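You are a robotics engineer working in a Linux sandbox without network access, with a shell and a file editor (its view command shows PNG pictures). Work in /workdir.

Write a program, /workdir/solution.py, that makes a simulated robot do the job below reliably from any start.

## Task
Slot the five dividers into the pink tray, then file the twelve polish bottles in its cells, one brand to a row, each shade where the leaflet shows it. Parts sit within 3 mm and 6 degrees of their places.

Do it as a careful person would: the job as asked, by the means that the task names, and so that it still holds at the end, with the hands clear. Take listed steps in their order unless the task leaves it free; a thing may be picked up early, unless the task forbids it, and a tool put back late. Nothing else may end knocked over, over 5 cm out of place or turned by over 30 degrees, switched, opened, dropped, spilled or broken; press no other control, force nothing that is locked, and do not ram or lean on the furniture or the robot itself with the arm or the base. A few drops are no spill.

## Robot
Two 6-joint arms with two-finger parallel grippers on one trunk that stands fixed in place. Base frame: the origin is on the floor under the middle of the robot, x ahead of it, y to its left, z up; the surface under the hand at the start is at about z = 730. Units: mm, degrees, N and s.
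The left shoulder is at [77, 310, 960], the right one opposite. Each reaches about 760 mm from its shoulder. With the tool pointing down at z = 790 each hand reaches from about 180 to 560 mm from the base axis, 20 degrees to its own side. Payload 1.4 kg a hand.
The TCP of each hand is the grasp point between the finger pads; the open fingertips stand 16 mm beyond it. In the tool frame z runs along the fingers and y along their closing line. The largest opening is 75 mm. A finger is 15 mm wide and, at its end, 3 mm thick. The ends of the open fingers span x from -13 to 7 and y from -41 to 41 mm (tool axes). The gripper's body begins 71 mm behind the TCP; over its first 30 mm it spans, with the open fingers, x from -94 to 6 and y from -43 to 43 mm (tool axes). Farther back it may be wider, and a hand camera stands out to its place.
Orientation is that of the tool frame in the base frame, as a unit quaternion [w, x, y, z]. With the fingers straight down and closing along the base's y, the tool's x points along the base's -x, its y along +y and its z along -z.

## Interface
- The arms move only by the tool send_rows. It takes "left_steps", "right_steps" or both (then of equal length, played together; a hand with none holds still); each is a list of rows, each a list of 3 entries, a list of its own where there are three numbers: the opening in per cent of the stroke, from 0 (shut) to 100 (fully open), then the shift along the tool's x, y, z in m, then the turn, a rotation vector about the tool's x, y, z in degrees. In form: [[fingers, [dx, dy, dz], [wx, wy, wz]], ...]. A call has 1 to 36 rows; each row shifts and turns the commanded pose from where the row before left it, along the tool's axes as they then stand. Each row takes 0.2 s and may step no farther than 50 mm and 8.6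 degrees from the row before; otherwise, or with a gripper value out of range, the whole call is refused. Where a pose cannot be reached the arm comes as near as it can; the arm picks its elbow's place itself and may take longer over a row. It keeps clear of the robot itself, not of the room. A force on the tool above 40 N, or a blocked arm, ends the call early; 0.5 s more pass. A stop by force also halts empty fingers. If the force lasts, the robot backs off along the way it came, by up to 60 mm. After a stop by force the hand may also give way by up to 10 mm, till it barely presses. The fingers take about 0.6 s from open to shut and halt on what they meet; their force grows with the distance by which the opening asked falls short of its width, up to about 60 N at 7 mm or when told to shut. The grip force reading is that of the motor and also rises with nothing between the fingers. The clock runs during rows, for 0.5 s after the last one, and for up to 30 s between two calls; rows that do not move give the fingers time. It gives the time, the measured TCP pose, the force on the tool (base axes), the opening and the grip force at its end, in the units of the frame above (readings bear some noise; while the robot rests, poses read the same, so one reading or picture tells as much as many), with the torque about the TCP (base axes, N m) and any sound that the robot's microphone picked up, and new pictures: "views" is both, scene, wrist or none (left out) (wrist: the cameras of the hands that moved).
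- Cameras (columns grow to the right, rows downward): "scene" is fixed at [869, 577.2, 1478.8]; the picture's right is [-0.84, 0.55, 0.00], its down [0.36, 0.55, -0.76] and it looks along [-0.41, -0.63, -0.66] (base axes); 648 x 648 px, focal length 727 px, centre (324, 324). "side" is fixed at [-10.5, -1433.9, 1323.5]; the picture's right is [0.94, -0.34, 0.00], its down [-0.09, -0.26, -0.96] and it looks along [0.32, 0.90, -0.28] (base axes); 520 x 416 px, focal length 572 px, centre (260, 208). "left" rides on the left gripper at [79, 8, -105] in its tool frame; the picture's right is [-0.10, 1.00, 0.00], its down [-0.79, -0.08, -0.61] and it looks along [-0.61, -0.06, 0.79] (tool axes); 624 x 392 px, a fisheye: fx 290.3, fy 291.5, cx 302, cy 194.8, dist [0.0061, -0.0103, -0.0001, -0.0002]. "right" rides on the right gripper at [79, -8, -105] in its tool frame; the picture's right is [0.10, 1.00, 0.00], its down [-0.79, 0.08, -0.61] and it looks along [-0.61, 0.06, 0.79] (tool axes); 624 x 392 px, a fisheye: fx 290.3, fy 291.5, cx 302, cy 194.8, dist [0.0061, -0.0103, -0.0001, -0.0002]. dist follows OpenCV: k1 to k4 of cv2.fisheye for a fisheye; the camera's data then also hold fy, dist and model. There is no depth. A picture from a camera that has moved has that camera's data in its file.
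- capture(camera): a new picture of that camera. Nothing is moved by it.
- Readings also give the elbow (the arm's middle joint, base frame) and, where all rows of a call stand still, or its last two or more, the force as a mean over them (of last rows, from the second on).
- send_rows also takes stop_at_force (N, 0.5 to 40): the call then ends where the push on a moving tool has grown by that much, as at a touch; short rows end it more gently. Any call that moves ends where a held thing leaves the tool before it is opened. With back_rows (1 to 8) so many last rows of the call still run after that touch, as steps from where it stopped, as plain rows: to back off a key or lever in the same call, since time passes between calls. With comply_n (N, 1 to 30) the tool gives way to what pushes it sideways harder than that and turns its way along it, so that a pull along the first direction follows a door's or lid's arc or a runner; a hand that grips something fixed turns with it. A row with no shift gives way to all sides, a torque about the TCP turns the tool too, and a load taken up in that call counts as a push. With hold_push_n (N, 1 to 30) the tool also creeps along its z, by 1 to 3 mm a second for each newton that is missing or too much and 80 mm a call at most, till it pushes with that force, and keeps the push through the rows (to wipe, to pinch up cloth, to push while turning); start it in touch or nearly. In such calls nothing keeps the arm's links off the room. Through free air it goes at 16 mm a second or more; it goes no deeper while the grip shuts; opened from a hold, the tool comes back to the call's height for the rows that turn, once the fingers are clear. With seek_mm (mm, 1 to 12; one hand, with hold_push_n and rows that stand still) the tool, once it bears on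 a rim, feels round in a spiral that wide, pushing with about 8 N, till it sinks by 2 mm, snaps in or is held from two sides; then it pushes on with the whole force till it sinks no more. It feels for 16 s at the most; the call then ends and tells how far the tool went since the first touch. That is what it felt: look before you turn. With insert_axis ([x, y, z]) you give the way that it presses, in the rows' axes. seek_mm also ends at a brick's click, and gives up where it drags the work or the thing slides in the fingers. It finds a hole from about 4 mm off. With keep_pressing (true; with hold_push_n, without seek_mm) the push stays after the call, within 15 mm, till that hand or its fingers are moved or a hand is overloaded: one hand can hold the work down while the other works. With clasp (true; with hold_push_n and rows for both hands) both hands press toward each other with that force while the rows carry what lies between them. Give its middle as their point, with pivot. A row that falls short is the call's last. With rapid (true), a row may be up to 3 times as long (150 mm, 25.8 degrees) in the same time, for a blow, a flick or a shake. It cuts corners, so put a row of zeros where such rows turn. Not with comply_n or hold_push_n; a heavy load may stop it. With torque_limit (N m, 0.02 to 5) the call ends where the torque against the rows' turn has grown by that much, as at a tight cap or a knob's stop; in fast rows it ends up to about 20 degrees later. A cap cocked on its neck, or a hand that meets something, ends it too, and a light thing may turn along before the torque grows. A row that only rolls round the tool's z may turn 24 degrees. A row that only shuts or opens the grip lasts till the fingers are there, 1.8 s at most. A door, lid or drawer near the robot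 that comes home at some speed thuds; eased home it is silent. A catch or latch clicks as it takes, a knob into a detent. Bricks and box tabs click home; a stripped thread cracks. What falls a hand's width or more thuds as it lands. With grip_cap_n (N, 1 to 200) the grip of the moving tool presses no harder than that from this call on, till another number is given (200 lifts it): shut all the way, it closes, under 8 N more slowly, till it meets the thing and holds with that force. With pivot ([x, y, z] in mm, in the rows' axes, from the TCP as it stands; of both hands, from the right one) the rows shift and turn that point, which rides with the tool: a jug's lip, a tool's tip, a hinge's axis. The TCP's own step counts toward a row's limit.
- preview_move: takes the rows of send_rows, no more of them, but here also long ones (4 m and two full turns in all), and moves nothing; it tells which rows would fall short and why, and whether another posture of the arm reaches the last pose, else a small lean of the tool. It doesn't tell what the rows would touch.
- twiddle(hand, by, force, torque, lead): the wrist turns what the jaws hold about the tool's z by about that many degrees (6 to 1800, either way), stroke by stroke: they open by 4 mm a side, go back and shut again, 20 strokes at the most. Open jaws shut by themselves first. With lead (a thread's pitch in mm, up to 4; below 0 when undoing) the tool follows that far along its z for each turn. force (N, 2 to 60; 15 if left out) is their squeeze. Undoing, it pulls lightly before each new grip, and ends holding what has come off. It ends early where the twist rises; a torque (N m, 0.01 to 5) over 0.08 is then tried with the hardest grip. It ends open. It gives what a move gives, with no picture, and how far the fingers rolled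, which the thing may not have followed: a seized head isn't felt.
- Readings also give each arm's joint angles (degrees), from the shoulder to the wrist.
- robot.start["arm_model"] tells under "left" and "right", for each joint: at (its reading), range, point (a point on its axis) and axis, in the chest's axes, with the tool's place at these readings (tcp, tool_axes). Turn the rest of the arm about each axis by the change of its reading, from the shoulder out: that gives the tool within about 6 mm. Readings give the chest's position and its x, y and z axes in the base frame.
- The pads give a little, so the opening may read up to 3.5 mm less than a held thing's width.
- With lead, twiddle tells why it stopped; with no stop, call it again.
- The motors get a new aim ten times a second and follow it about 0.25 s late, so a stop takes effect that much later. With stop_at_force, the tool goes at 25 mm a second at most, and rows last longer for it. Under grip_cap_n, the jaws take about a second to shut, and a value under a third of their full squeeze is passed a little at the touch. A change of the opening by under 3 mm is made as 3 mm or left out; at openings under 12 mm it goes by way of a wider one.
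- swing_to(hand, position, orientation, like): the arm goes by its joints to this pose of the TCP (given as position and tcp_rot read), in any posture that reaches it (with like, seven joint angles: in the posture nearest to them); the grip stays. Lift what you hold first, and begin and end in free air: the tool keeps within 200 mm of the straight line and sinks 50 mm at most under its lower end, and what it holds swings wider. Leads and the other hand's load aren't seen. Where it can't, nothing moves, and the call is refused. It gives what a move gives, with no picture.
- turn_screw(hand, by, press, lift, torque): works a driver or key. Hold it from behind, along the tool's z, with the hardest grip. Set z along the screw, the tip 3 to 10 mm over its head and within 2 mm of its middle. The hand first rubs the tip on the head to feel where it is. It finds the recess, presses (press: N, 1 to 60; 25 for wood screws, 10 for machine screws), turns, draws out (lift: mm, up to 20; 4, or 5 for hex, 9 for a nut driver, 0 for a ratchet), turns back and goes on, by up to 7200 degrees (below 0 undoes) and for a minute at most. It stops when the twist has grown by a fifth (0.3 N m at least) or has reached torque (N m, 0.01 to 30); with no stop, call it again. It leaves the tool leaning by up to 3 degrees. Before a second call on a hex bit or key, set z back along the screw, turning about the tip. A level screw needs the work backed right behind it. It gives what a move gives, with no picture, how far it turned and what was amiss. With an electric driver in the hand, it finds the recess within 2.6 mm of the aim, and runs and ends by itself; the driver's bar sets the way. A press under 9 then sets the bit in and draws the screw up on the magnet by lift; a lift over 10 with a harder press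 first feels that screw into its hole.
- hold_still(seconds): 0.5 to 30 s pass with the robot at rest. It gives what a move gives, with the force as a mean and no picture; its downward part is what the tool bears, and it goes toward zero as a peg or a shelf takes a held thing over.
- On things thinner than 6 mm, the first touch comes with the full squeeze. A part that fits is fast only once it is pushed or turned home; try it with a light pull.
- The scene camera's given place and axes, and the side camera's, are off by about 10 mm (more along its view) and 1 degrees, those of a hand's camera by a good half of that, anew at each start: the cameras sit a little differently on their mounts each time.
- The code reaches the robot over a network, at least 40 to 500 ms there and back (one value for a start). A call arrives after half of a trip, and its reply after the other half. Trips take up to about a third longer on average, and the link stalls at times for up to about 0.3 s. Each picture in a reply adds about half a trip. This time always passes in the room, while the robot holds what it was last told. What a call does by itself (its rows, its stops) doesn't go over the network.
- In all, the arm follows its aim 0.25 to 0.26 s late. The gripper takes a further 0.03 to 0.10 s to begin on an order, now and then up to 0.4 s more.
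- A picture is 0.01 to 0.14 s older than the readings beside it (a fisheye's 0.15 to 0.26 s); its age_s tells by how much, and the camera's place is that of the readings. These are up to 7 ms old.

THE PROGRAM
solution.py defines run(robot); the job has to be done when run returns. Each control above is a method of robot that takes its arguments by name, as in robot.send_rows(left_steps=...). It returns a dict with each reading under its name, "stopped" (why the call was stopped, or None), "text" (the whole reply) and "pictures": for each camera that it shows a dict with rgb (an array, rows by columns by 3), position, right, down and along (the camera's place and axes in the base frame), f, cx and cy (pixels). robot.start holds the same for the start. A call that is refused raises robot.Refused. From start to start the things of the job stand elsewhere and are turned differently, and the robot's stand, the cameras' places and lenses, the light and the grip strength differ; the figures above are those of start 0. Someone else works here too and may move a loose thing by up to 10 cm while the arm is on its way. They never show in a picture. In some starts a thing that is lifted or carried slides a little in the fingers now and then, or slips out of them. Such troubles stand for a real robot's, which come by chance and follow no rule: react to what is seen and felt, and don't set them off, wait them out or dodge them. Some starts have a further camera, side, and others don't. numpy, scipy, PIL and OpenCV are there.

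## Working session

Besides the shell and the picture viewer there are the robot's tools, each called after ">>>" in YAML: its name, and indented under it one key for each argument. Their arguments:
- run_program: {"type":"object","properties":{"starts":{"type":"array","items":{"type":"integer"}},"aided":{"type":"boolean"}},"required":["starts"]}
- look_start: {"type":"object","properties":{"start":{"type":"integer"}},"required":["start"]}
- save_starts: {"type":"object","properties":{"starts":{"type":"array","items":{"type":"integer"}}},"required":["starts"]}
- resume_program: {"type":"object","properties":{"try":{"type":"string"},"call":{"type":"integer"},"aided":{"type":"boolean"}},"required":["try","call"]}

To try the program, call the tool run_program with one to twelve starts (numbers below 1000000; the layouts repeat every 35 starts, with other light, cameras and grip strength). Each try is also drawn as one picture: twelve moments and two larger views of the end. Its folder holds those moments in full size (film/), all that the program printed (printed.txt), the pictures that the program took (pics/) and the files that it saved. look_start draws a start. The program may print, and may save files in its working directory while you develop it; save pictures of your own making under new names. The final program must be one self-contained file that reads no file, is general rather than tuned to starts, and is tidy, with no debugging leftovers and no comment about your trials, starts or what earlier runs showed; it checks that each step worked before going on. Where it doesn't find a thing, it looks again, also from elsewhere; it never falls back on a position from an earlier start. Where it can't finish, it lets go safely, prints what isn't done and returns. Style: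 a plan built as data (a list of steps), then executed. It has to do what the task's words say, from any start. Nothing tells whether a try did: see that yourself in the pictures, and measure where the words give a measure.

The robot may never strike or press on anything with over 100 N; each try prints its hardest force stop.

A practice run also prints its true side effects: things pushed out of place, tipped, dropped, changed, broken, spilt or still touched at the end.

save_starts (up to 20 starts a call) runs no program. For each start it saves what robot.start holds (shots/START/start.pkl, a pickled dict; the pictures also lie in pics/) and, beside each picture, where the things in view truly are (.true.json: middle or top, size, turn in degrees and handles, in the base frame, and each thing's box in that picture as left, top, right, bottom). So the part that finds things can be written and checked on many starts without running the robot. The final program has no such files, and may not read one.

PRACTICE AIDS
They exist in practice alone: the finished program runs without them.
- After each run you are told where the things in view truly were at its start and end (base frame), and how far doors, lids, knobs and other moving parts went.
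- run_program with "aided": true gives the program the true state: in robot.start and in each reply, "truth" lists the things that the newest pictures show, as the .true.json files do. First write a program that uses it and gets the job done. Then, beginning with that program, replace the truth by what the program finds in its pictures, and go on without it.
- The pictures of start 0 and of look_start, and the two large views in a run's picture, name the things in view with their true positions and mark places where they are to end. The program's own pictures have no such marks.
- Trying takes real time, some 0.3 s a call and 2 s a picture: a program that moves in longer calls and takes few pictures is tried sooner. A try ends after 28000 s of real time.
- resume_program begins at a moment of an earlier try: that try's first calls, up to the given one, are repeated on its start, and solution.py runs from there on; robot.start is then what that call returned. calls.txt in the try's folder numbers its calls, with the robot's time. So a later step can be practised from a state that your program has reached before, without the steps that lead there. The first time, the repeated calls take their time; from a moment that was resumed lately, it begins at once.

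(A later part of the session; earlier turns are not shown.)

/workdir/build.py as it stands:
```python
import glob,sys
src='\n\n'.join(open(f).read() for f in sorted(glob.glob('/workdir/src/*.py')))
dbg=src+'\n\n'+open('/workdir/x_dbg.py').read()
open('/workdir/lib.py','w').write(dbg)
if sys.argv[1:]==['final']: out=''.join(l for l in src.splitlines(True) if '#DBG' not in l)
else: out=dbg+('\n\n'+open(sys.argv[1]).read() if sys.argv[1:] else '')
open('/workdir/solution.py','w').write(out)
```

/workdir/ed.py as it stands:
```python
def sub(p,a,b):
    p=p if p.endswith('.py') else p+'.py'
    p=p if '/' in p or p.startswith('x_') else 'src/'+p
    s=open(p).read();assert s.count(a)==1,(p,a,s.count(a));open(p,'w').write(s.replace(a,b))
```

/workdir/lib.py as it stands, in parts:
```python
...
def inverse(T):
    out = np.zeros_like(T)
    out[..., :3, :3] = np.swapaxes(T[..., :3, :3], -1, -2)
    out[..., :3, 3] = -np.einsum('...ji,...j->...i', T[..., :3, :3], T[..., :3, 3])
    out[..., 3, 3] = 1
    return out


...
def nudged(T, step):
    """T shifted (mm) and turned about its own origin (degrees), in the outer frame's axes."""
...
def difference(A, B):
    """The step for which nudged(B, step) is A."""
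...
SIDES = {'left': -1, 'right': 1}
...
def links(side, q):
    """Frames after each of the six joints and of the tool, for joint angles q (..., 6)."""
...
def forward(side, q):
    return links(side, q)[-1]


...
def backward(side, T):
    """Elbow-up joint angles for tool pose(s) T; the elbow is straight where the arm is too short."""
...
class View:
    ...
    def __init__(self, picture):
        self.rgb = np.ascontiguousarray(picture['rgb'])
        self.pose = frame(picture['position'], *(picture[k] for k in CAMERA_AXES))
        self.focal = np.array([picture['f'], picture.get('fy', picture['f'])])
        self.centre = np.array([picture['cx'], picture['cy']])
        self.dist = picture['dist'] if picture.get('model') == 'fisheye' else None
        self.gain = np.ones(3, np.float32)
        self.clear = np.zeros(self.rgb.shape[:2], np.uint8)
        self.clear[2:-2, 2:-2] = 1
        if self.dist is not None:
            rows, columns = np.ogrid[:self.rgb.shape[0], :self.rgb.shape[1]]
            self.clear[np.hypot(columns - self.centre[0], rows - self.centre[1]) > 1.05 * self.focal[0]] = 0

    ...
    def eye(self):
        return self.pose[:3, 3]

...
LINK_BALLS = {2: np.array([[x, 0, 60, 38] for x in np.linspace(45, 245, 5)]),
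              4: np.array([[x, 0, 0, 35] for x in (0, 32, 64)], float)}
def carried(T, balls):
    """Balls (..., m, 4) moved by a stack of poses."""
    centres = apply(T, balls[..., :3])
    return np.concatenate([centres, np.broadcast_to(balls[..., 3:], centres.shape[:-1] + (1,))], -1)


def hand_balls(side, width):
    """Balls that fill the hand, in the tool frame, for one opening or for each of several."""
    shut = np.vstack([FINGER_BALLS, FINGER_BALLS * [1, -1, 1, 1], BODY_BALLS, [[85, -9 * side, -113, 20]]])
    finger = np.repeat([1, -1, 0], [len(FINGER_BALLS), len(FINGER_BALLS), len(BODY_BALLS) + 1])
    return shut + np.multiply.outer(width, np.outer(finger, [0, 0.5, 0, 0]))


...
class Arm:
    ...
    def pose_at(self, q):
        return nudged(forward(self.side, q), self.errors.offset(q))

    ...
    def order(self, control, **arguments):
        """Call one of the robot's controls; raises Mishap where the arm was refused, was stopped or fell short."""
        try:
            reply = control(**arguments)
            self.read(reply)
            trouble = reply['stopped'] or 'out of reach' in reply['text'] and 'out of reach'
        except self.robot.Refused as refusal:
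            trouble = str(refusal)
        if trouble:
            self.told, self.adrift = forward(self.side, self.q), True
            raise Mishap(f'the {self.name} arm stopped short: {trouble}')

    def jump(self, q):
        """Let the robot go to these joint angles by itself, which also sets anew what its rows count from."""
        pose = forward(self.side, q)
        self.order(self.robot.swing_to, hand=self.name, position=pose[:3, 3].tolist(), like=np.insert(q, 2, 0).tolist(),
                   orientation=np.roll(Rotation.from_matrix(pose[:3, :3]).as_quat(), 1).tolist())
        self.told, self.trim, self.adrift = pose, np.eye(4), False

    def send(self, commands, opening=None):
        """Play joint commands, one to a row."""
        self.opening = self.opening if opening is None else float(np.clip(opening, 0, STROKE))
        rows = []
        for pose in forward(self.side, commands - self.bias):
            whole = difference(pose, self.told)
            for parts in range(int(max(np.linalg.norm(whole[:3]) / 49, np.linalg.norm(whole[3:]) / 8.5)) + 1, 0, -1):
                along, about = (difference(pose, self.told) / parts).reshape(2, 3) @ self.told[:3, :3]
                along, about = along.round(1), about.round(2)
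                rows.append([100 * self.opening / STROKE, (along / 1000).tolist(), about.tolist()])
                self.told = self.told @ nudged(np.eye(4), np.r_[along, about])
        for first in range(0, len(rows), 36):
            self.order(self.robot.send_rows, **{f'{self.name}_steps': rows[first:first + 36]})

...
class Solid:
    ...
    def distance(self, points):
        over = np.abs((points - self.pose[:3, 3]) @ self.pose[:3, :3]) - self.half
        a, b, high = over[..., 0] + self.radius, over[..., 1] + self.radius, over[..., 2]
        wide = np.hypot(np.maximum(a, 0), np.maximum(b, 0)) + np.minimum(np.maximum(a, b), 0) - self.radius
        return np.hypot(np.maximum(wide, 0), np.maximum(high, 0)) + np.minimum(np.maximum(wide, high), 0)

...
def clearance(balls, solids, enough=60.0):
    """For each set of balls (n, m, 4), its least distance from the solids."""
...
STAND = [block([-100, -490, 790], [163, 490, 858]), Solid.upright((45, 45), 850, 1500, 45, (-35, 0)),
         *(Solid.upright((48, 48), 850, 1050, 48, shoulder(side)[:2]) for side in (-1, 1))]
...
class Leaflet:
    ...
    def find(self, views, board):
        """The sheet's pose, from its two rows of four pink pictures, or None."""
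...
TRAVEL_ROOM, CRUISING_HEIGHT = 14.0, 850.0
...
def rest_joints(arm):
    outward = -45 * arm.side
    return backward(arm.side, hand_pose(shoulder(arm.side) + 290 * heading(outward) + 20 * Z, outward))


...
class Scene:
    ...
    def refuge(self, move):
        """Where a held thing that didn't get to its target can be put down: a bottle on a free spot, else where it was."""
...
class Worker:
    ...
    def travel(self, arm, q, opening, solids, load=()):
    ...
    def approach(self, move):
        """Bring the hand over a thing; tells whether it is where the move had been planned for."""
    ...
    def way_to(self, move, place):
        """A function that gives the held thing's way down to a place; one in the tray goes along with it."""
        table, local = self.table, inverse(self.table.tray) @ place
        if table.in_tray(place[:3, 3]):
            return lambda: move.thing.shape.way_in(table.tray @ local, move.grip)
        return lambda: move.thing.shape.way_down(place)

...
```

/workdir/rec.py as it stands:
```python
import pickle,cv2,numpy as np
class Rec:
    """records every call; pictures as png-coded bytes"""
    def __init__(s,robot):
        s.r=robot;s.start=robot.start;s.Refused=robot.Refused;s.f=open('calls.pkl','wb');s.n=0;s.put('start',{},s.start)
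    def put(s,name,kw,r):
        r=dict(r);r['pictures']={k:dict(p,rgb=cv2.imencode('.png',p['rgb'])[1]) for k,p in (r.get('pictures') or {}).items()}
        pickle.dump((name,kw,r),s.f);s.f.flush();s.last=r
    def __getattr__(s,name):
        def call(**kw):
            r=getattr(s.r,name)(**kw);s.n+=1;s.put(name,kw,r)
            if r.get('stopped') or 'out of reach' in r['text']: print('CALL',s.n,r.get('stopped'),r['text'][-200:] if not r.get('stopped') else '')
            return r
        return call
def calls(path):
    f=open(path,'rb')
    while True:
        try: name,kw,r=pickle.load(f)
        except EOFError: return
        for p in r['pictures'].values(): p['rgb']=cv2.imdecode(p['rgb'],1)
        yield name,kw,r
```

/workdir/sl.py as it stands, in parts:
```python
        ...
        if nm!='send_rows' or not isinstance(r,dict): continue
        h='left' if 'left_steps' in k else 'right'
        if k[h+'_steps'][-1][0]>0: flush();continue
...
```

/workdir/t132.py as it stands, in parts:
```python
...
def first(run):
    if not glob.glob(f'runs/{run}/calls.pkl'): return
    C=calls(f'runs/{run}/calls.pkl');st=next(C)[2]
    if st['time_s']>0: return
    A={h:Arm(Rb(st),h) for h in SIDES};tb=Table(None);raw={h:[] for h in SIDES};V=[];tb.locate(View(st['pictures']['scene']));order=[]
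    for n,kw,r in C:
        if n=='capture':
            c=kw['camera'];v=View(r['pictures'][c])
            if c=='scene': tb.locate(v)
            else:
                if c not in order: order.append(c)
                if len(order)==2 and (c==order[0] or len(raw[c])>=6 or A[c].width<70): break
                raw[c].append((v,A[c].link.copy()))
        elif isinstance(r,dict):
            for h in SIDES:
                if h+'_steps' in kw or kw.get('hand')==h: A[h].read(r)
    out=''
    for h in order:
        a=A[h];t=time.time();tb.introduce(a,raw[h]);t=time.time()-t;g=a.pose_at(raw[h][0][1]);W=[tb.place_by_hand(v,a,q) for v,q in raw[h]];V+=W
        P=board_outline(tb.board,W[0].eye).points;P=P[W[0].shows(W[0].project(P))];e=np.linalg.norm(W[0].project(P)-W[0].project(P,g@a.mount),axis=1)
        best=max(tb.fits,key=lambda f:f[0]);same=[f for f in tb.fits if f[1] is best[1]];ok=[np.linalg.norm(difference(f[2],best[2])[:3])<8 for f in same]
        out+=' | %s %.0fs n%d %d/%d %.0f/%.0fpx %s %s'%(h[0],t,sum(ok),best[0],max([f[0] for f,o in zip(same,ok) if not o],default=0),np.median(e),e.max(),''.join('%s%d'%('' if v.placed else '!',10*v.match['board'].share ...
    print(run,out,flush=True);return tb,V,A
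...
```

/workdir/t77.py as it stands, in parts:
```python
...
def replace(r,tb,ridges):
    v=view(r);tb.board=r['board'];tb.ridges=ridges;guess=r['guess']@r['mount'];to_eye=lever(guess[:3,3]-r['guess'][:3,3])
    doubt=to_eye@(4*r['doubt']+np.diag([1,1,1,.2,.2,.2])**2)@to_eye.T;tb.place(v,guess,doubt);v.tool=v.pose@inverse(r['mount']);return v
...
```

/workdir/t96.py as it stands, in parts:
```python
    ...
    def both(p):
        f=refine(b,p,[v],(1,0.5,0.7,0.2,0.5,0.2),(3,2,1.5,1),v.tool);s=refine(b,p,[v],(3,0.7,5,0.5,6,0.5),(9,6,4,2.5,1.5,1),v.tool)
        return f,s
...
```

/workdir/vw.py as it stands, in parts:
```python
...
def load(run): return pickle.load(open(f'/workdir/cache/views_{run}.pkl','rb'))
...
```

```bash
cd /workdir; export OMP_NUM_THREADS=1 OPENBLAS_NUM_THREADS=1; cat > t140.py <<'E'
import sys,pickle,numpy as np
from lib import *
np.set_printoptions(precision=1,suppress=True,linewidth=200)
f=open(f'runs/{sys.argv[1]}/calls.pkl','rb');a,b=int(sys.argv[2]),int(sys.argv[3]);n=-1
told={}
while True:
    try: name,kw,r=pickle.load(f)
    except EOFError: break
    n+=1
    if name=='start':
        for h in SIDES: told[h]=forward(SIDES[h],np.array(r[f'{h}_joint angles'])[[0,1,3,4,5,6]])
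    if name=='swing_to':
        T=np.eye(4);T[:3,3]=kw['position'];T[:3,:3]=Rotation.from_quat(np.roll(kw['orientation'],-1)).as_matrix();told[kw['hand']]=T
    if name=='send_rows':
        h='left' if 'left_steps' in kw else 'right'
        for row in kw[h+'_steps']:
            told[h]=told[h]@nudged(np.eye(4),np.r_[np.array(row[1])*1000,row[2]])
    if a<=n<=b and name!='capture':
        h='right'
        q=np.array(r[f'{h}_joint angles'])[[0,1,3,4,5,6]]
        T=forward(SIDES[h],q)
        print(n,name,kw.get('hand') or list(kw)[0],len(kw.get('right_steps',[])),'q',q,'pos',T[:3,3],'q-told',q-backward(SIDES[h],told[h]),'tool',difference(inverse(told[h])@T,np.eye(4)),r['stopped'], r['text'][r['text'].find('out of reach')-100:][:300] if 'out of reach' in r['text'] else '')
E
python3 t140.py 034_start380 249 283; python3 t140.py 034_start380 355 372
```

```text
249 send_rows right_steps 30 q [ 19.6  71.2  44.9  22.1  76.9 -76.9] pos [695.  -78.2 801.4] q-told [ 0.  -1.   0.8 -0.8  0.6  0.3] tool [-0.9 -6.1 -4.8  1.   0.4  0. ] None 
251 send_rows right_steps 8 q [ 19.   75.3  43.3  19.9  76.7 -77.6] pos [699.3 -83.6 772.1] q-told [ 0.2 -0.8 -0.5  1.6  0.5  0.2] tool [-3.1 -3.9 -5.9 -0.3  0.4  0.1] None 
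252 send_rows right_steps 4 q [ 19.   75.2  43.6  19.4  76.6 -77.5] pos [699.8 -83.1 772.5] q-told [ 0.  -0.1  0.3 -0.5 -0.1  0.1] tool [-0.6 -0.7  0.2  0.3 -0.2 -0. ] None 
253 send_rows right_steps 7 q [ 19.1  71.4  43.3  23.3  76.7 -77.5] pos [699.2 -82.4 807.4] q-told [ 0.1  1.6  1.  -0.6  0.1 -0. ] tool [ 6.7 20.1 12.7 -2.   0.5  0.4] None 
254 send_rows right_steps 30 q [  55.1   31.7  145.6  -26.4  156.6 -108.9] pos [ 365.9 -157.1  860.7] q-told [-0.3  0.6 -0.2  1.6 -1.4  4.4] tool [-7.   5.7  3.4 -0.5 -1.6  2.7] None 
256 send_rows right_steps 16 q [  56.1   43.3  142.2  -32.6  157.6 -108.6] pos [ 365.2 -149.9  820.9] q-told [-0.1 -4.4  1.5  4.1 -1.   3.2] tool [11.2  2.9 -4.1 -0.2 -1.1  2. ] None les: [56.1, 43.3, 0.0, 142.2, -32.6, 157.6, -108.6]
right_elbow: [172.0, -133.2, 1152.1]
right hand out of reach, approached as far as the arm can: row 13 (row 13: the arm would meet the robot's body; short by 4.0 mm and 0.0 degrees)
right joints allow a turn about the tool's z of: [240.0, 0.0]
ches
257 send_rows right_steps 6 q [  56.2   34.   143.4  -25.3  158.  -108.9] pos [ 366.3 -147.7  857.2] q-told [-0.2 -2.9  0.2  3.2 -1.1  2.8] tool [ 6.9  0.7 -1.5 -0.  -1.1  2.4] None 
258 swing_to left 0 q [  56.2   34.   143.4  -25.3  158.  -108.9] pos [ 366.3 -147.7  857.2] q-told [-0.2 -2.9  0.2  3.2 -1.1  2.8] tool [ 6.9  0.7 -1.5 -0.  -1.1  2.4] None 
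259 swing_to right 0 q [  56.1   34.1  143.6  -25.2  157.9 -108.5] pos [ 365.7 -149.5  855.8] q-told [-0.1  0.1  0.2  0.1 -0.1  0.4] tool [-0.7  1.9  0.5 -0.2 -0.1  0.1] None 
260 send_rows right_steps 5 q [  55.5   32.2  145.   -26.6  157.4 -108.8] pos [ 366.1 -153.9  861.9] q-told [ 0.3  0.7 -0.1  0.1 -0.1  3.8] tool [-3.8  2.9 -0.2  0.  -0.2  3. ] None 
262 send_rows right_steps 16 q [  56.1   43.3  142.5  -33.8  157.7 -108.7] pos [ 365.2 -150.   821.9] q-told [-0.  -4.6  1.7  3.7 -1.   3.4] tool [12.4  2.4 -4.8  0.1 -1.   2.7] None les: [56.1, 43.3, 0.0, 142.5, -33.8, 157.7, -108.7]
right_elbow: [171.9, -133.1, 1151.9]
right hand out of reach, approached as far as the arm can: row 12 (row 12: the arm would meet the robot's body; short by 3.0 mm and 0.0 degrees)
right joints allow a turn about the tool's z of: [240.0, 0.0]
ches
263 send_rows right_steps 6 q [  56.2   34.2  143.6  -26.1  158.1 -108.9] pos [ 366.1 -148.1  856.8] q-told [-0.1 -2.9  0.4  3.  -1.   2.7] tool [ 6.8  0.7 -2.   0.1 -1.   2.3] None 
264 swing_to left 0 q [  56.2   34.2  143.6  -26.1  158.1 -108.9] pos [ 366.1 -148.1  856.8] q-told [-0.1 -2.9  0.4  3.  -1.   2.7] tool [ 6.8  0.7 -2.   0.1 -1.   2.3] None 
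265 swing_to right 0 q [  56.2   34.3  143.7  -25.9  157.9 -108.4] pos [ 365.4 -149.   855.3] q-told [ 0.   0.1  0.1  0.2 -0.2  0.5] tool [-1.3  1.3  0.3 -0.1 -0.2  0.1] None 
266 send_rows right_steps 5 q [  55.6   32.4  145.1  -25.4  157.6 -108.8] pos [ 364.3 -155.8  860. ] q-told [ 0.3  0.8  0.   0.1 -0.   3.7] tool [-4.5  4.  -0.2 -0.1 -0.2  2.7] None 
268 send_rows right_steps 15 q [  55.6   44.   142.4  -34.8  157.9 -108.7] pos [ 366.6 -152.7  820.3] q-told [ 0.  -4.   1.5  3.3 -0.9  3.7] tool [10.5  2.8 -4.4  0.1 -1.   3. ] None les: [55.6, 44.0, 0.0, 142.4, -34.8, 157.9, -108.7]
right_elbow: [175.0, -131.9, 1150.1]
right hand out of reach, approached as far as the arm can: row 12 (row 12: the arm would meet the robot's body; short by 3.0 mm and 0.0 degrees)
right joints allow a turn about the tool's z of: [240.0, 0.0]
ches
269 send_rows right_steps 6 q [  55.6   34.7  143.7  -27.9  158.4 -109. ] pos [ 368.1 -150.9  856.8] q-told [-0.2 -2.5  0.4  1.8 -1.3  3. ] tool [ 5.4  0.4 -1.2  0.4 -1.2  3.2] None 
270 swing_to left 0 q [  55.7   34.7  143.7  -27.9  158.4 -109. ] pos [ 367.8 -150.3  856.8] q-told [-0.1 -2.5  0.4  1.8 -1.3  3. ] tool [ 5.2  0.  -1.6  0.5 -1.2  3.2] None 
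271 swing_to right 0 q [  55.6   34.8  143.9  -27.1  158.4 -108.3] pos [ 366.5 -153.3  855. ] q-told [-0.   0.1  0.2  0.8  0.   0.7] tool [-1.2  3.5  0.3 -0.4 -0.1 -0.3] None 
272 send_rows right_steps 5 q [  55.5   32.6  144.8  -25.8  158.  -108.8] pos [ 365.4 -155.3  861.2] q-told [ 0.2  1.  -0.3 -0.1  0.3  3.8] tool [-3.5  3.   0.1 -0.1  0.2  3.1] None 
274 send_rows right_steps 16 q [  55.7   44.   142.1  -34.1  157.9 -108.5] pos [ 366.7 -151.7  820. ] q-told [ 0.2 -4.2  1.3  4.1  0.2  4. ] tool [13.   3.1 -6.  -0.3 -0.   2.7] None les: [55.7, 44.0, 0.0, 142.1, -34.1, 157.9, -108.5]
right_elbow: [174.9, -131.9, 1149.9]
right hand out of reach, approached as far as the arm can: row 13 (row 13: the arm would meet the robot's body; short by 4.0 mm and 0.0 degrees)
right joints allow a turn about the tool's z of: [240.0, 0.0]
ches
275 send_rows right_steps 6 q [  55.5   34.9  143.7  -28.6  157.9 -108.8] pos [ 368.8 -150.3  855.3] q-told [-0.1 -2.4  0.4  1.8 -0.9  3.6] tool [ 6.3  0.8 -1.9  0.3 -0.8  3.9] None 
276 swing_to left 0 q [  55.5   34.9  143.7  -28.6  157.9 -108.8] pos [ 368.8 -150.3  855.3] q-told [-0.1 -2.4  0.4  1.8 -0.9  3.6] tool [ 6.3  0.8 -1.9  0.3 -0.8  3.9] None 
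277 swing_to right 0 q [  55.7   35.   143.9  -28.4  157.8 -108.5] pos [ 367.4 -150.6  853.9] q-told [ 0.3  0.1  0.2  0.2 -0.1  0.3] tool [-1.7  1.1 -0.9  0.1 -0.2 -0.3] None 
278 send_rows right_steps 18 q [  55.7   44.9  141.5  -36.1  157.8 -108.3] pos [ 368.9 -148.4  818.4] q-told [ 0.  -3.7  1.3  3.   0.1 -0.2] tool [12.6 -1.  -4.8 -0.3  0.  -0.8] None 
279 send_rows right_steps 4 q [  55.7   42.5  141.8  -33.6  157.7 -108.2] pos [ 369.3 -147.8  826.7] q-told [ 0.  -2.4  0.3  2.5 -0.1  0. ] tool [ 7.6 -2.7 -2.7 -0.1 -0.1 -0.3] None 
280 send_rows right_steps 7 q [  55.7   29.5  144.   -23.3  157.7 -108.7] pos [ 368.4 -149.   874.6] q-told [-0.  -2.2  0.1  1.9 -0.  -0.1] tool [ 7.8 -2.1 -2.6  0.   0.   0.1] None 
282 send_rows right_steps 36 q [-44.8  13.4  85.8  80.2  90.3   0.3] pos [ 266.1 -505.6  996.1] q-told [ 0.6  1.  -3.   2.6  0.8 -0.1] tool [-1.5  0.5 -8.2  0.8  0.6 -0.6] None 
283 send_rows right_steps 1 q [-44.8  13.4  85.8  80.2  90.4   0.3] pos [ 265.9 -505.8  996.1] q-told [ 0.6  1.  -3.   2.6  0.9 -0.1] tool [-1.5  0.2 -8.3  0.9  0.6 -0.6] None 
355 send_rows right_steps 5 q [ 12.8  50.8  54.6  57.8  75.1 -46.4] pos [ 562.4 -173.6  878.3] q-told [ 0.1  1.3 -2.2  2.2  0.1 -0. ] tool [ 1.1  1.9  1.8 -0.9  1.   0.2] None 
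356 send_rows right_steps 4 q [ 13.   50.9  51.9  60.3  75.2 -46.4] pos [ 562.7 -172.   889.5] q-told [ 0.2  0.1 -2.7  2.5  0.1 -0. ] tool [-5.7 -0.3 -9.9  0.1 -0.  -0.2] None 
357 send_rows right_steps 23 q [ 19.5  36.   91.3  14.2 113.3  32.5] pos [ 569.  -166.5  865. ] q-told [ 0.1 -1.7 -1.9  3.3 -0.2 -0.6] tool [-14.1   3.4 -13.8  -0.4  -0.2  -0.5] None 
359 send_rows right_steps 10 q [ 19.1  39.3  94.4   7.7 113.2  32.8] pos [ 569.7 -169.7  830.7] q-told [ 0.2 -2.3 -1.3  3.   0.6 -0.5] tool [-15.9   3.2 -14.7   0.   -0.8  -0.4] None 
360 send_rows right_steps 5 q [ 19.1  35.6  91.5  13.8 113.1  32.7] pos [ 570.8 -169.   868. ] q-told [ 0.3  0.3 -0.9  1.7  0.5 -0.5] tool [ 1.7 -0.8 -1.3  0.8  0.6 -1.1] None 
361 send_rows right_steps 11 q [ 19.3  39.4  94.5   7.5 113.1  32.8] pos [ 569.1 -167.6  829.6] q-told [ 0.2 -2.2 -1.2  2.8  0.5 -0.5] tool [-15.    3.4 -14.   -0.   -0.7  -0.4] None 
362 send_rows right_steps 5 q [ 19.4  35.7  91.4  14.1 113.1  32.9] pos [ 569.5 -166.4  867.1] q-told [ 0.1  0.4 -1.   2.   0.5 -0.3] tool [ 2.  -2.4 -0.5  1.1  0.8 -0.9] None 
363 send_rows right_steps 11 q [ 19.4  39.5  94.    8.2 113.2  32.9] pos [ 569.1 -166.9  830.3] q-told [ 0.  -2.1 -1.7  3.5  0.1 -0.1] tool [-15.8   3.1 -13.9  -0.1  -0.3   0. ] None 
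364 send_rows right_steps 5 q [ 19.1  35.6  91.4  14.2 113.1  32.8] pos [ 570.  -169.2  867.8] q-told [ 0.3  0.3 -1.   2.1  0.5 -0.2] tool [ 2.3 -1.1 -1.6  0.9  0.8 -0.9] None 
365 send_rows right_steps 17 q [12.2 38.5 87.9 27.1 99.8 76.1] pos [ 562.5 -177.3  845.4] q-told [ 0.3 -1.9 -1.9  3.5  0.7 -0.5] tool [ -5.1   9.6 -18.3  -0.2  -0.7  -0.7] None 
367 send_rows right_steps 19 q [15.4 48.8 67.5 39.9 91.1  4.7] pos [ 562.9 -161.1  841.5] q-told [ 0.1 -1.6 -0.9  1.8  1.1  0.5] tool [ -7.7  -1.6 -15.5   1.   -0.8   0.4] None 
369 send_rows right_steps 14 q [ 12.5  51.4  62.   49.4  75.  -45.9] pos [ 562.6 -175.8  841.5] q-told [ 0.4 -1.4 -1.4  1.6  0.9  0.6] tool [ -9.7  -1.8 -15.5   1.3  -0.2  -0.1] None 
371 send_rows right_steps 5 q [ 12.7  50.7  53.9  58.   75.1 -46. ] pos [ 564.6 -173.8  882.6] q-told [ 0.2  1.6 -3.5  3.2  0.1 -0.2] tool [-1.3  1.3 -0.9 -0.9  1.  -0. ] None 
372 send_rows right_steps 4 q [ 12.7  50.8  51.6  60.1  75.1 -46. ] pos [ 565.2 -173.7  892. ] q-told [ 0.   0.1 -2.3  2.1  0.  -0.1] tool [-4.1 -0.8 -8.5  0.1 -0.1 -0.1] None 
```

```bash
cd /workdir; export OMP_NUM_THREADS=1 OPENBLAS_NUM_THREADS=1; cat src/d_hand.py; grep -n "LINK_BALLS\|JOINT_LOW" -A3 src/a_geometry.py | head -60; grep -l "robot's body" runs/*/calls.pkl 2>/dev/null | head -30
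```

```text
# -------------------------------------------------------------------- hand

STROKE = 75.0
FINGER_OUTER = np.array([[6, 2.75, 16], [6.4, 7.3, -11.4], [7.6, 13.3, -29], [7.8, 19.7, -45]])
FINGER_INNER = np.array([[-5.5, 0, 16], [-25.1, 0.4, -7], [-45.8, 1.9, -30]])


def on_finger(points, finger, width):
    """Points given from a finger's pad outward, in the tool frame."""
    return np.asarray(points, float) * [1, finger, 1] + finger * width / 2 * Y


def finger_outline(width):
    lines = []
    for finger in (-1, 1):
        for edge, inward in ((FINGER_OUTER, -finger * Y), (FINGER_INNER, finger * Y)):
            points = on_finger(edge, finger, width)
            lines += [Outline.line(a, b, inward, 'finger', 2, 1.5) for a, b in zip(points, points[1:])]
        lines.append(Outline.line(*on_finger([[6, 0, 16], FINGER_OUTER[0]], finger, width), -Z, 'finger', 1, 1.3))
    return Outline.join(lines)


def fit_mount(views, nominal):
    """The camera's pose in the tool frame, from the edges of the open fingers in its pictures."""
    outline, x = finger_outline(STROKE), np.zeros(6)
    for reach in (24, 16, 10, 6, 3, 2):
        matches = []
        for view in views:
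            view.pose = nominal @ nudged(np.eye(4), x)
            lines = Profiles(view, outline, reach)
            light = lines.colours.max(-1)
            found, pixels = lines.best(-lines.rise(light) * (lines.at(light, 6) < 80) * (lines.at(light, -6) > 90), 25)
            matches.append((view, outline.points[found], pixels[found], lines.normals[found]))

        def residuals(x):
            mount = nominal @ nudged(np.eye(4), x)
            return np.concatenate([((view.project(points, mount) - pixels) * normals).sum(1)
                                   for view, points, pixels, normals in matches])

        x = solve(residuals, x, loose(4, 4, 8, 0.4, 0.4, 0.4), max(0.4, reach / 6))[0]
    return nominal @ nudged(np.eye(4), x)


def hide_hand(view, tool, width):
    """Mark the part of a wrist picture that the fingers and the gripper's body cover."""
    pieces = [grid([-94, 10], np.linspace(-46, 46, 5), [-52, -100])]
    for finger in (-1, 1):
        tip = [[6, 0, 16], [-6, 0, 16], [6, 3, 16], [6.5, 7.5, -11], [6.5, 0, -11], [-29, 0, -11]]
        root = tip[3:] + [[8, 20, -45], [8, 25, -56], [8, 25, -72], [-30, 25, -72], [8, 0, -72], [-90, 0, -55]]
        pieces += [on_finger(tip, finger, width), on_finger(root, finger, width)]
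    view.blank(apply(tool, piece) for piece in pieces)


def finger_balls():
    """Balls (x, y, z, radius) that fill a finger, from its pad outward."""
    balls = []
    for z in (14, 8, 1, -7, -16, -26, -37, -48):
        radius = max(2.0, np.interp(-z, -FINGER_OUTER[:, 2], FINGER_OUTER[:, 1]) / 2)
        front, back = 6.5 - radius, np.interp(-z, [-16, 30, 55], [-6, -50, -94]) + 1.4 * radius
        balls += [[x, radius, z, radius] for x in np.linspace(front, back, int((front - back) / max(8, 2 * radius)) + 2)]
    return np.array(balls + [[x, 12, -62, 13] for x in (-5, -25)])


FINGER_BALLS = finger_balls()
BODY_BALLS = np.array([[x, y, -70, 16] for x in np.linspace(-80, -6, 5) for y in (-29, -10, 10, 29)]
                      + [[-44, 0, z, 31] for z in (-100, -130)]
                      + [[x, 0, -118, 11] for x in (0, 20, 40, 60)], float)
LINK_BALLS = {2: np.array([[x, 0, 60, 38] for x in np.linspace(45, 245, 5)]),
              4: np.array([[x, 0, 0, 35] for x in (0, 32, 64)], float)}


def carried(T, balls):
    """Balls (..., m, 4) moved by a stack of poses."""
    centres = apply(T, balls[..., :3])
    return np.concatenate([centres, np.broadcast_to(balls[..., 3:], centres.shape[:-1] + (1,))], -1)


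def hand_balls(side, width):
    """Balls that fill the hand, in the tool frame, for one opening or for each of several."""
    shut = np.vstack([FINGER_BALLS, FINGER_BALLS * [1, -1, 1, 1], BODY_BALLS, [[85, -9 * side, -113, 20]]])
    finger = np.repeat([1, -1, 0], [len(FINGER_BALLS), len(FINGER_BALLS), len(BODY_BALLS) + 1])
    return shut + np.multiply.outer(width, np.outer(finger, [0, 0.5, 0, 0]))
121:JOINT_LOW = np.array([-148.0, -88, 2, -88, 2, -118])
122-JOINT_HIGH = np.array([173.0, 118, 175, 88, 178, 118])
123-UPPER_ARM, FOREARM, WRIST_LINK = 264.0, np.array([245.0, 0, 60]), 74.0
124-WRIST_TO_TOOL = shift([-44.0, 0, -166.3]) @ turn(1, 180)
runs/009_start2/calls.pkl
runs/023_start26/calls.pkl
runs/030_start352/calls.pkl
runs/030_start353/calls.pkl
runs/034_start380/calls.pkl
```

```bash
cd /workdir; export OMP_NUM_THREADS=1 OPENBLAS_NUM_THREADS=1; cat > t141.py <<'E'
import sys,pickle,numpy as np
from lib import *
np.set_printoptions(precision=1,suppress=True,linewidth=200)
for run in ['009_start2','023_start26','030_start352','030_start353','034_start380']:
  f=open(f'runs/{run}/calls.pkl','rb');n=-1
  while True:
    try: name,kw,r=pickle.load(f)
    except Exception: break
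    n+=1
    if "robot's body" in r['text']:
        h='left' if 'left hand out' in r['text'] else 'right'
        q=np.array(r[f'{h}_joint angles'])[[0,1,3,4,5,6]]
        fr=links(SIDES[h],q[None])
        print(run,n,h,q,fr[-1][0,:3,3],r['text'][r['text'].find('would meet'):][:70].replace('\n',' '))
        for nm,b in [*((k,carried(fr[k],b)) for k,b in LINK_BALLS.items()),('hand',carried(fr[-1],hand_balls(SIDES[h],r[h+'_width'])))]:
            for i,s in enumerate(STAND):
                d=s.distance(b[0,:,:3])-b[0,:,3]
                if d.min()<60: print('   ',nm,i,'%.1f'%d.min(),d.argmin(),b[0,d.argmin()])
        print('   frames',[f_[0,:3,3] for f_ in fr])
E
python3 t141.py; sed -n 118,160p src/a_geometry.py
```

```text
009_start2 101 left [ 57.1  17.2 139.9   6.2  77.1 -34.3] [203.   55.1 768. ] would meet the robot's body; short by 4.0 mm and 0.0 degrees) right_po
    4 0 57.0 0 [206.6  73.4 939.   35. ]
    hand 0 -5.6 76 [173.4  24.5 855.8  16. ]
   frames [array([ 60., 300., 960.]), array([ 70.9, 283.2, 960. ]), array([ 113.3,  217.7, 1212.2]), array([ 195.1,   91.2, 1009.9]), array([206.6,  73.4, 939. ]), array([206.6,  73.4, 939. ]), array([203. ,  55.1, 768. ])]
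023_start26 29 left [ 52.3  18.1 127.5  33.9  87.  -33.3] [228.3 107.5 801. ] would meet the robot's body; short by 5.0 mm and 1.0 degrees) right_po
    hand 0 25.9 88 [202.4 102.  872.3  16. ]
   frames [array([ 60., 300., 960.]), array([ 72.2, 284.2, 960. ]), array([ 122.4,  219.3, 1210.9]), array([ 237.3,   70.6, 1042.7]), array([237.7,  70.1, 968.7]), array([237.7,  70.1, 968.7]), array([228.3, 107.5, 801. ])]
030_start352 29 left [ 28.5  -5.8 149.6  34.6  83.6 -64.8] [223.4 235.2 816.3] would meet the robot's body; short by 13.0 mm and 0.0 degrees) right_p
    hand 0 28.1 88 [196.1 238.8 887.1  16. ]
   frames [array([ 60., 300., 960.]), array([ 77.6, 290.5, 960. ]), array([  54.1,  303.2, 1222.6]), array([ 223.8,  211. , 1060.4]), array([225.7, 210.1, 986.4]), array([225.7, 210.1, 986.4]), array([223.4, 235.2, 816.3])]
030_start353 28 right [ 66.7  35.   91.3  48.3  85.5 -22.2] [216.1  53.6 835.7] would meet the robot's body; short by 5.0 mm and 0.0 degrees) right jo
    hand 0 33.2 25 [201.6  51.2 873.2   8.2]
   frames [array([  60., -300.,  960.]), array([  67.9, -281.6,  960. ]), array([ 127.8, -142.6, 1176.3]), array([ 220. ,   71.4, 1079.6]), array([ 222.7,   77.8, 1005.9]), array([ 222.7,   77.8, 1005.9]), array([216.1,  53.6, 835.7])]
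034_start380 256 right [  56.1   43.3  142.2  -32.6  157.6 -108.6] [ 365.2 -149.9  820.9] would meet the robot's body; short by 4.0 mm and 0.0 degrees) right jo
    2 0 15.3 4 [ 192.4 -103.   902.5   38. ]
    4 0 13.2 0 [211.2 -75.1 836.6  35. ]
    hand 0 48.5 93 [242.5 -88.5 824.3  31. ]
   frames [array([  60., -300.,  960.]), array([  71.2, -283.4,  960. ]), array([ 172.1, -133.1, 1152.1]), array([ 192.4, -103. ,  902.5]), array([211.2, -75.1, 836.6]), array([211.2, -75.1, 836.6]), array([ 365.2, -149.9,  820.9])]
034_start380 262 right [  56.1   43.3  142.5  -33.8  157.7 -108.7] [ 365.2 -150.   821.9] would meet the robot's body; short by 3.0 mm and 0.0 degrees) right jo
    2 0 14.8 4 [ 191.6 -104.1  902.3   38. ]
    4 0 13.0 0 [211.  -75.3 837.   35. ]
    hand 0 48.5 93 [242.5 -88.7 824.8  31. ]
   frames [array([  60., -300.,  960.]), array([  71.2, -283.4,  960. ]), array([ 172.1, -133.1, 1152.1]), array([ 191.6, -104.1,  902.3]), array([211. , -75.3, 837. ]), array([211. , -75.3, 837. ]), array([ 365.2, -150. ,  821.9])]
034_start380 268 right [  55.6   44.   142.4  -34.8  157.9 -108.7] [ 366.6 -152.7  820.3] would meet the robot's body; short by 3.0 mm and 0.0 degrees) right jo
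    2 0 13.5 4 [ 193.2 -105.5  899.7   38. ]
    4 0 15.1 0 [213.1 -76.5 834.7  35. ]
    hand 0 50.5 93 [244.5 -90.1 822.6  31. ]
   frames [array([  60., -300.,  960.]), array([  71.3, -283.5,  960. ]), array([ 174.9, -132.2, 1149.9]), array([ 193.2, -105.5,  899.7]), array([213.1, -76.5, 834.7]), array([213.1, -76.5, 834.7]), array([ 366.6, -152.7,  820.3])]
034_start380 274 right [  55.7   44.   142.1  -34.1  157.9 -108.5] [ 366.7 -151.7  820. ] would meet the robot's body; short by 4.0 mm and 0.0 degrees) right jo
    2 0 13.9 4 [ 193.6 -104.2  899.9   38. ]
    4 0 15.1 0 [213.1 -75.5 834.6  35. ]
    hand 0 50.5 93 [244.5 -89.2 822.5  31. ]
   frames [array([  60., -300.,  960.]), array([  71.3, -283.5,  960. ]), array([ 174.6, -132. , 1149.9]), array([ 193.6, -104.2,  899.9]), array([213.1, -75.5, 834.6]), array([213.1, -75.5, 834.6]), array([ 366.7, -151.7,  820. ])]
# -------------------------------------------------------------- kinematics

SIDES = {'left': -1, 'right': 1}
JOINT_LOW = np.array([-148.0, -88, 2, -88, 2, -118])
JOINT_HIGH = np.array([173.0, 118, 175, 88, 178, 118])
UPPER_ARM, FOREARM, WRIST_LINK = 264.0, np.array([245.0, 0, 60]), 74.0
WRIST_TO_TOOL = shift([-44.0, 0, -166.3]) @ turn(1, 180)
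STRAIGHT_ELBOW = np.degrees(np.arctan2(FOREARM[2], FOREARM[0]))


def shoulder(side):
    return np.array([60.0, -300.0 * side, 960.0])


def links(side, q):
    """Frames after each of the six joints and of the tool, for joint angles q (..., 6)."""
    q = np.moveaxis(np.asarray(q, float), -1, 0)
    moves = [shift(shoulder(side)) @ turn(2, side * q[0]),
             shift(20 * X) @ turn(1, q[1]),
             shift(UPPER_ARM * Z) @ turn(1, q[2] - 90),
             shift(FOREARM) @ turn(1, q[3] - 90),
             shift(-WRIST_LINK * Z) @ turn(0, -side * (q[4] - 90)),
             turn(2, -side * q[5]),
             WRIST_TO_TOOL]
    return list(itertools.accumulate(moves, np.matmul))


def forward(side, q):
    return links(side, q)[-1]


def jacobian(side, q):
    """The tool's step for one degree of each joint, (..., 6, 6)."""
    *frames, tool = links(side, q)
    axes = [sign * T[..., :3, axis] for T, axis, sign in zip(frames, (2, 1, 1, 1, 0, 2), (side, 1, 1, 1, -side, -side))]
    return np.stack([np.concatenate([np.radians(np.cross(axis, tool[..., :3, 3] - T[..., :3, 3])), axis], -1)
                     for T, axis in zip(frames, axes)], -1)


def backward(side, T):
    """Elbow-up joint angles for tool pose(s) T; the elbow is straight where the arm is too short."""
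    W = T @ inverse(WRIST_TO_TOOL)
    reach = W[..., :3, 3] - shoulder(side)
```

```bash
cd /workdir; export OMP_NUM_THREADS=1 OPENBLAS_NUM_THREADS=1; ./lg 034_start380 186 250 | cut -c1-170; python3 t140.py 034_start380 194 222 | cut -c1-200
```

```text
188 look right b0.64 t0.87 trim [0.3 -0.8 0.2 0 0.1 0.1] tray [15.8 -1.7 0.5]
188 held [1 -0.1 -2.4 0 0.1 0] 0.62 61 w 16.3
188 over [-4.9 1.2 0.1 -4.7 1 0.1]
190 look right b0.49 t0.51 trim [0 1.5 0 -0.1 0 0] tray [15.4 0.4 0.5]
190 held [0 0 0 0 0 0] 0.00 0 w 16.3
190 down 1 [3 -0.1 0 3 0 0] felt [0.3 0.7 -0.6]
193 look right b0.51 t0.88 trim [-0.1 0.1 0 -0.1 0.1 0] tray [15.7 -0.9 0.5]
193 recognise brown [0.7 -0.1 -0.5 0 0.1 0] 0.68 92
193 MOVE black right 21.1 grip [-10.8 -7.5 64.8] [0.8 0.5 -0.3] to [632 -125 736] [0 0 1]
197 look right b0.62 t0.32 trim [-0.4 0 -0.2 0.1 0 -0.2] tray [15.7 -0.9 0.5]
197 recognise black [3.8 2.6 0 0 0 0] 0.33 89
198 take black miss [3.2 4.8 -2.8 -0.2 0.1 -0.1] q [10.8 81.4 36.1 22.4 72.3 96.6]
200 take black miss [1.5 4.8 -2.8 -0.5 0.1 -0.3] q [10.6 81.2 36.6 21.7 72.2 96.3]
202 take black miss [1.9 3.7 -3.3 -0.3 0.1 -0.3] q [10.5 80.9 37.2 21.6 72.1 96.3]
203 MISHAP the fingers did not get round the black
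206 look right b0.69 t0.32 trim [0.3 0.7 -0.3 -0.1 0 0] tray [15.7 -0.9 0.5]
208 look right b0.80 t0.85 trim [0.7 0.8 -0.3 0.1 0.1 0.1] tray [16.4 -1.9 0.9]
210 look right b0.85 t0.31 trim [0 0.9 -0.1 0 -0.1 0] tray [16.4 -1.9 0.9]
210 recognise black [-2.9 -0.8 0 0 0 1.3] 0.51 266
210 MOVE black right 23.5 grip [-10.8 -7.5 64.8] [0.8 0.5 -0.3] to [398 -155 736] [0 0 1]
215 look right b0.71 t0.28 trim [-0.3 -0.1 -0.8 0.1 0 -0.3] tray [16.4 -1.9 0.9]
215 recognise black [2.7 2.1 0 0 0 0] 0.31 89
216 take black miss [1.8 7.1 -3.7 -1 0.2 -0.5] q [10.4 85.2 27.7 26.5 71.2 94.9]
218 take black miss [1.7 6.1 -3.8 -0.7 0.1 -0.2] q [10.4 85.1 27.9 26.7 71.4 95.2]
220 take black miss [1.8 5.5 -4 -0.6 0.1 -0.2] q [10.4 84.8 28.5 26.4 71.4 95.1]
221 MISHAP the fingers did not get round the black
224 look right b0.69 t0.38 trim [0.3 0.2 -0.4 -0.1 0 0] tray [16.4 -1.9 0.9]
226 look right b0.79 t0.85 trim [0.6 0.6 -0.3 0.1 0.2 0.1] tray [16.5 -2.6 0.8]
228 look right b0.85 t0.33 trim [0.1 0.5 0.1 0 0 0] tray [16.5 -2.6 0.8]
228 recognise black [-2 -1.2 0 0 0 0] 0.47 265
228 MOVE black right 27.7 grip [-10.8 -7.5 64.8] [0.8 0.5 -0.3] to [398 -155 736] [0 0 1]
233 look right b0.71 t0.00 trim [-0.5 0 -0.2 0.1 0 -0.3] tray [16.5 -2.6 0.8]
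233 recognise black [3.8 4.8 0 0 0 0] 0.36 92
233 MOVE green right 0.7 grip [-0.8 -0.3 76.9] [0.2 0.1 -1] to [450 -215 736] [0 0 1]
236 look right b0.78 t0.82 trim [0 -0.5 -1 0.1 -0.2 0.1] tray [15 -3.2 0.7]
236 recognise green [-0.3 0.3 0 0 0 0] 0.65 96
237 take green miss [0.3 0.6 -0.2 -0.3 0 0] q [26.8 17.5 123.6 25 90.8 9.9]
238 width 16.3/16.8
241 look right b0.72 t0.77 trim [-0.1 0.1 -0.1 0 0 0] tray [15.8 -2.8 0.7]
241 held [0 -0.4 -0.6 0.1 0.1 0] 0.57 77 w 16.3
241 over [1.5 0.6 -0.8 1.3 0.7 -0.8]
243 look right b0.67 t0.75 trim [-0.1 0.2 0 0 -0.1 0] tray [15.6 -2.5 0.7]
243 held [0 0 0 0 0 0] 0.00 0 w 16.3
243 down 1 [0.9 0.4 0.4 0.8 0.5 0.4] felt [0.6 -0.6 0]
246 look right b0.68 t0.73 trim [0 -0.1 -0.2 0 0 0] tray [15.8 -2.6 0.7]
246 recognise green [0.4 0.3 -0.9 0.3 0.3 0] 0.63 93
246 MOVE black right 23.6 grip [-10.8 -7.5 64.8] [0.8 0.5 -0.3] to [398 -155 736] [0 0 1]
250 look right b0.59 t0.82 trim [-0.3 -0.9 -1.7 0.3 0.2 -0.2] tray [14.6 -0.9 1.4]
250 recognise black [-3.2 -1.6 0 0 0 0] 0.71 69
194 send_rows right_steps 5 q [53.1 34.2 96.3 -2.5 84.8 -0.4] pos [381.7 153.  882.6] q-told [ 0.   1.2  0.6 -0.6  0.1  0. ] tool [12.1 -0.5  6.1  0.1  1.1  0.1] None 
195 send_rows right_steps 4 q [53.1 34.3 96.4 -2.5 84.7 -0.4] pos [381.  152.7 881.1] q-told [-0.   0.1  0.1 -0.  -0.1  0. ] tool [ 1.4  0.2  0.6 -0.1  0.2  0. ] None 
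196 send_rows right_steps 34 q [10.3 73.2 46.2 20.6 72.2 96.4] pos [693.  -91.  803.7] q-told [ 0.3 -0.8  0.2 -0.4  0.4 -0.6] tool [ 5.1  5.9 -3.7 -0.9 -0.1 -1.2] None 
198 send_rows right_steps 8 q [10.8 81.4 36.1 22.4 72.3 96.6] pos [701.9 -83.7 775.2] q-told [-0.  -1.1 -0.3  1.4  0.1 -0.2] tool [ 3.1  7.7 -7.7 -0.1 -0.1 -0.2] None 
199 send_rows right_steps 6 q [10.2 76.8 37.9 25.  72.2 96.4] pos [703.1 -90.3 808.6] q-told [ 0.1  1.5 -0.7 -0.6 -0.1  0.3] tool [-1.6 -6.9  8.4  0.3  0.1  0.3] None 
200 send_rows right_steps 9 q [10.7 81.2 36.6 21.7 72.2 96.3] pos [702.6 -84.5 775.8] q-told [-0.1 -1.3  0.1  0.7  0.  -0.1] tool [ 2.3  9.  -8.1 -0.5 -0.  -0.1] None 
201 send_rows right_steps 6 q [10.5 76.8 38.1 24.8 72.2 96.8] pos [702.1 -87.  807.9] q-told [-0.1  1.5 -0.4 -0.8 -0.   0. ] tool [-5.  -7.1  8.3  0.2 -0.1  0.2] None 
202 send_rows right_steps 9 q [10.5 80.9 37.2 21.6 72.1 96.3] pos [702.1 -86.7 775.5] q-told [-0.  -1.6  0.7  0.7 -0.1  0.2] tool [ 3.3  8.  -8.4 -0.2  0.1  0.1] None 
203 send_rows right_steps 6 q [10.4 76.4 38.9 24.2 72.2 96.5] pos [702.  -88.2 808.3] q-told [-0.1  1.1  0.4 -1.4 -0.6 -0.3] tool [-2.9 -7.4  7.4  0.1  0.5 -0.2] None 
204 send_rows right_steps 7 q [ 9.8 67.3 57.3 14.9 71.8 96.2] pos [679.4 -98.1 809.2] q-told [ 0.   1.4 -0.5  0.6  0.4  0.4] tool [ -4.5 -11.    8.2   1.4  -0.5   0.8] None 
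205 send_rows right_steps 10 q [ 22.6  58.9  70.8   5.7 106.3 100.4] pos [663.1 -54.5 816.6] q-told [-0.2  1.4 -0.4  0.7 -0.5 -0.3] tool [ -0.7 -13.3   7.7   1.7   0.   -0.6] None 
207 send_rows right_steps 22 q [23.1 60.3 68.  -2.3 91.4  4.7] pos [655.7 -46.4 809.3] q-told [-0.1 -0.9  0.5  0.6  0.8  0.3] tool [-3.5 -3.5 -4.3  0.9  0.1  0.4] None 
209 send_rows right_steps 31 q [ 24.   61.3  64.4  16.3  81.7 -94.9] pos [651.9 -57.7 801.9] q-told [-0.  -1.1  0.9 -1.   0.7  0.5] tool [ 1.9 -5.7 -5.7  1.1  0.8  0.3] None 
211 send_rows right_steps 6 q [ 23.9  56.1  60.8  24.4  81.7 -95. ] pos [653.8 -58.1 861.2] q-told [-0.1  1.1  0.9 -1.   0.  -0.1] tool [ 1.7 11.8 10.3 -1.  -0.   0.1] None 
212 send_rows right_steps 4 q [ 23.9  56.3  60.7  24.2  81.7 -95. ] pos [654.4 -57.8 860.3] q-told [ 0.   0.2 -0.1 -0.2  0.   0. ] tool [ 0.1 -0.1  0.9  0.1  0.  -0. ] None 
213 send_rows right_steps 36 q [11.4 61.9 54.6 24.4 72.6 71.8] pos [657.  -88.2 849.2] q-told [ 0.2 -0.9  0.3  0.1  0.6 -0.3] tool [ 0.7  4.4 -4.2 -0.2 -0.6 -0.6] None 
214 send_rows right_steps 13 q [10.2 76.5 38.9 25.3 71.4 95.4] pos [697.6 -89.2 804.9] q-told [ 0.4 -1.6  1.6 -0.7  0.4 -0.4] tool [ 5.3  4.3 -4.8 -0.6 -0.2 -0.8] None 
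216 send_rows right_steps 9 q [10.4 85.2 27.7 26.5 71.2 94.9] pos [708.1 -84.4 779.5] q-told [ 0.2 -1.4 -0.1  0.5  0.3  0.1] tool [ 5.5 11.4 -7.9 -0.9 -0.1 -0.4] None 
217 send_rows right_steps 6 q [10.4 80.5 30.2 29.5 71.2 95.1] pos [704.7 -85.  808.7] q-told [ 0.   1.2  0.2 -1.  -0.7 -0.4] tool [-1.5 -8.9  8.2  0.4  0.7 -0.3] None 
218 send_rows right_steps 9 q [10.4 85.1 27.9 26.7 71.4 95.2] pos [707.6 -85.  778.6] q-told [ 0.  -1.5  0.3  0.6 -0.5 -0.3] tool [ 5.6 10.  -9.2 -0.6  0.6 -0.5] None 
219 send_rows right_steps 6 q [10.4 80.5 30.3 29.7 71.4 95.3] pos [704.2 -85.6 807.3] q-told [-0.   1.2  0.3 -0.8 -0.5  0.1] tool [-2.5 -9.8  8.5  0.7  0.4  0.3] None 
220 send_rows right_steps 8 q [10.4 84.8 28.5 26.4 71.4 95.1] pos [707.2 -85.  778.7] q-told [ 0.  -1.8  0.8  0.3 -0.5  0.3] tool [ 5.3 10.3 -9.4 -0.6  0.6  0.1] None 
221 send_rows right_steps 6 q [10.4 80.5 29.6 30.6 71.8 95.1] pos [704.4 -86.6 809.3] q-told [-0.   1.2 -0.3  0.  -0.1 -0. ] tool [-2.8 -8.5  6.8  0.8  0.   0.2] None 
222 send_rows right_steps 7 q [ 9.7 69.1 52.7 18.9 71.5 95.1] pos [682.3 -97.9 810. ] q-told [ 0.1  1.4 -0.4  0.6  0.5  0.6] tool [ -4.3 -11.    8.4   1.4  -0.6   1. ] None 
```

```bash
cd /workdir; export OMP_NUM_THREADS=1 OPENBLAS_NUM_THREADS=1; cp -r src src_bak11; cat > e22.py <<'E'
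from ed import sub
sub('m_space','''    balls = np.concatenate([*(carried(frames[k], balls) for k, balls in LINK_BALLS.items()),
                            *(carried(frames[-1], balls) for balls in (hand_balls(arm.side, width), *load))], 1)
    return np.minimum(clearance(balls, STAND), clearance(carried(arm.pose_at(q) @ inverse(frames[-1]), balls), solids))
''','''    limbs = np.concatenate([carried(frames[k], balls) for k, balls in LINK_BALLS.items()], 1)
    hand = np.concatenate([carried(frames[-1], balls) for balls in (hand_balls(arm.side, width), *load)], 1)
    placed = carried(arm.pose_at(q) @ inverse(frames[-1]), np.concatenate([limbs, hand], 1))
    return np.min([clearance(limbs, STAND) - LIMB_ROOM, clearance(hand, STAND), clearance(placed, solids)], 0)
''')
sub('m_space','TRAVEL_ROOM, CRUISING_HEIGHT = 14.0, 850.0','TRAVEL_ROOM, LIMB_ROOM, CRUISING_HEIGHT = 14.0, 16.0, 850.0')
sub('n_scene','''    def refuge(self, move):
        """Where a held thing that didn't get to its target can be put down: a bottle on a free spot, else where it was."""''','''    def refuge(self, move, failed):
        """Where a held thing can be put down: a bottle on a free spot away from the failed places, else where it was."""''')
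sub('n_scene','''            if np.isfinite(costs).any():
                return places[costs.argmin()]''','''            costs += sum(8 * np.exp(-np.linalg.norm((places - place)[:, :3, 3], axis=1) / 40) for place in failed)
            if np.isfinite(costs).any():
                return places[costs.argmin()]''')
sub('o_worker','''        way = self.way_to(move, move.target)
        if not self.approach(move):''','''        places, way = [move.target], self.way_to(move, move.target)
        if not self.approach(move):''')
sub('o_worker','''                way = self.way_to(move, self.scene.refuge(move))
''','''                places.append(self.scene.refuge(move, places))
                way = self.way_to(move, places[-1])
''')
sub('o_worker','''            self.travel(self.busy, rest_joints(self.busy), self.busy.opening, solids)
''','''            self.travel(self.busy, rest_joints(self.busy), self.busy.opening, solids)
            self.busy.jump(rest_joints(self.busy))
''')
sub('o_worker','''        """After a mishap, raise a hand that was stopped; a stop changes what the rows of both hands count from."""''','''        """After a mishap, raise a hand that was stopped, and set anew what the rows count from; a stop changes that for both."""''')
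sub('o_worker','''            for arm in self.arms if stopped else ():''','''            for arm in self.arms if stopped else filter(None, [self.busy]):''')
E
python3 e22.py && python3 build.py && cat x_dbg.py && python3 - <<'E'
from lib import *
class A: side=1
for s in (1,-1):
    A.side=s
    q=rest_joints(A)
    fr=links(s,q[None]); limbs=np.concatenate([carried(fr[k], b) for k, b in LINK_BALLS.items()], 1)
    print(q,clearance(limbs,STAND))
E
```

```text
import sys;sys.path.insert(0,'/workdir')
import pickle as _p,time as _t
from rec import Rec
np.set_printoptions(precision=1,suppress=True,linewidth=220)
_R=[]
def debug(robot):
    _R[:]=[Rec(robot),open('log.txt','w')];return _R[0]
def log(*a):
    if _R: print(_R[0].n,*a,file=_R[1],flush=True)
def finish(w):
    _p.dump(dict(board=w.table.board,tray=w.table.tray,things={t.name:(t.pose,t.place) for t in w.scene.things}),open('end.pkl','wb'))
LIMIT=[14,1200]
_M=[]
def tripped(w,m):
    log('MISHAP',m);_M.append(m)
    if len(_M)>=LIMIT[0] or w.robot.n>LIMIT[1]:
        finish(w);raise _Stop()
class _Stop(BaseException): pass
_run=run
def run(robot):
    try: _run(robot)
    except _Stop: print('debug stop')
[-45.   13.5  89.4  77.1  90.   -0. ] [60.]
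[-45.   13.5  89.4  77.1  90.   -0. ] [60.]
```

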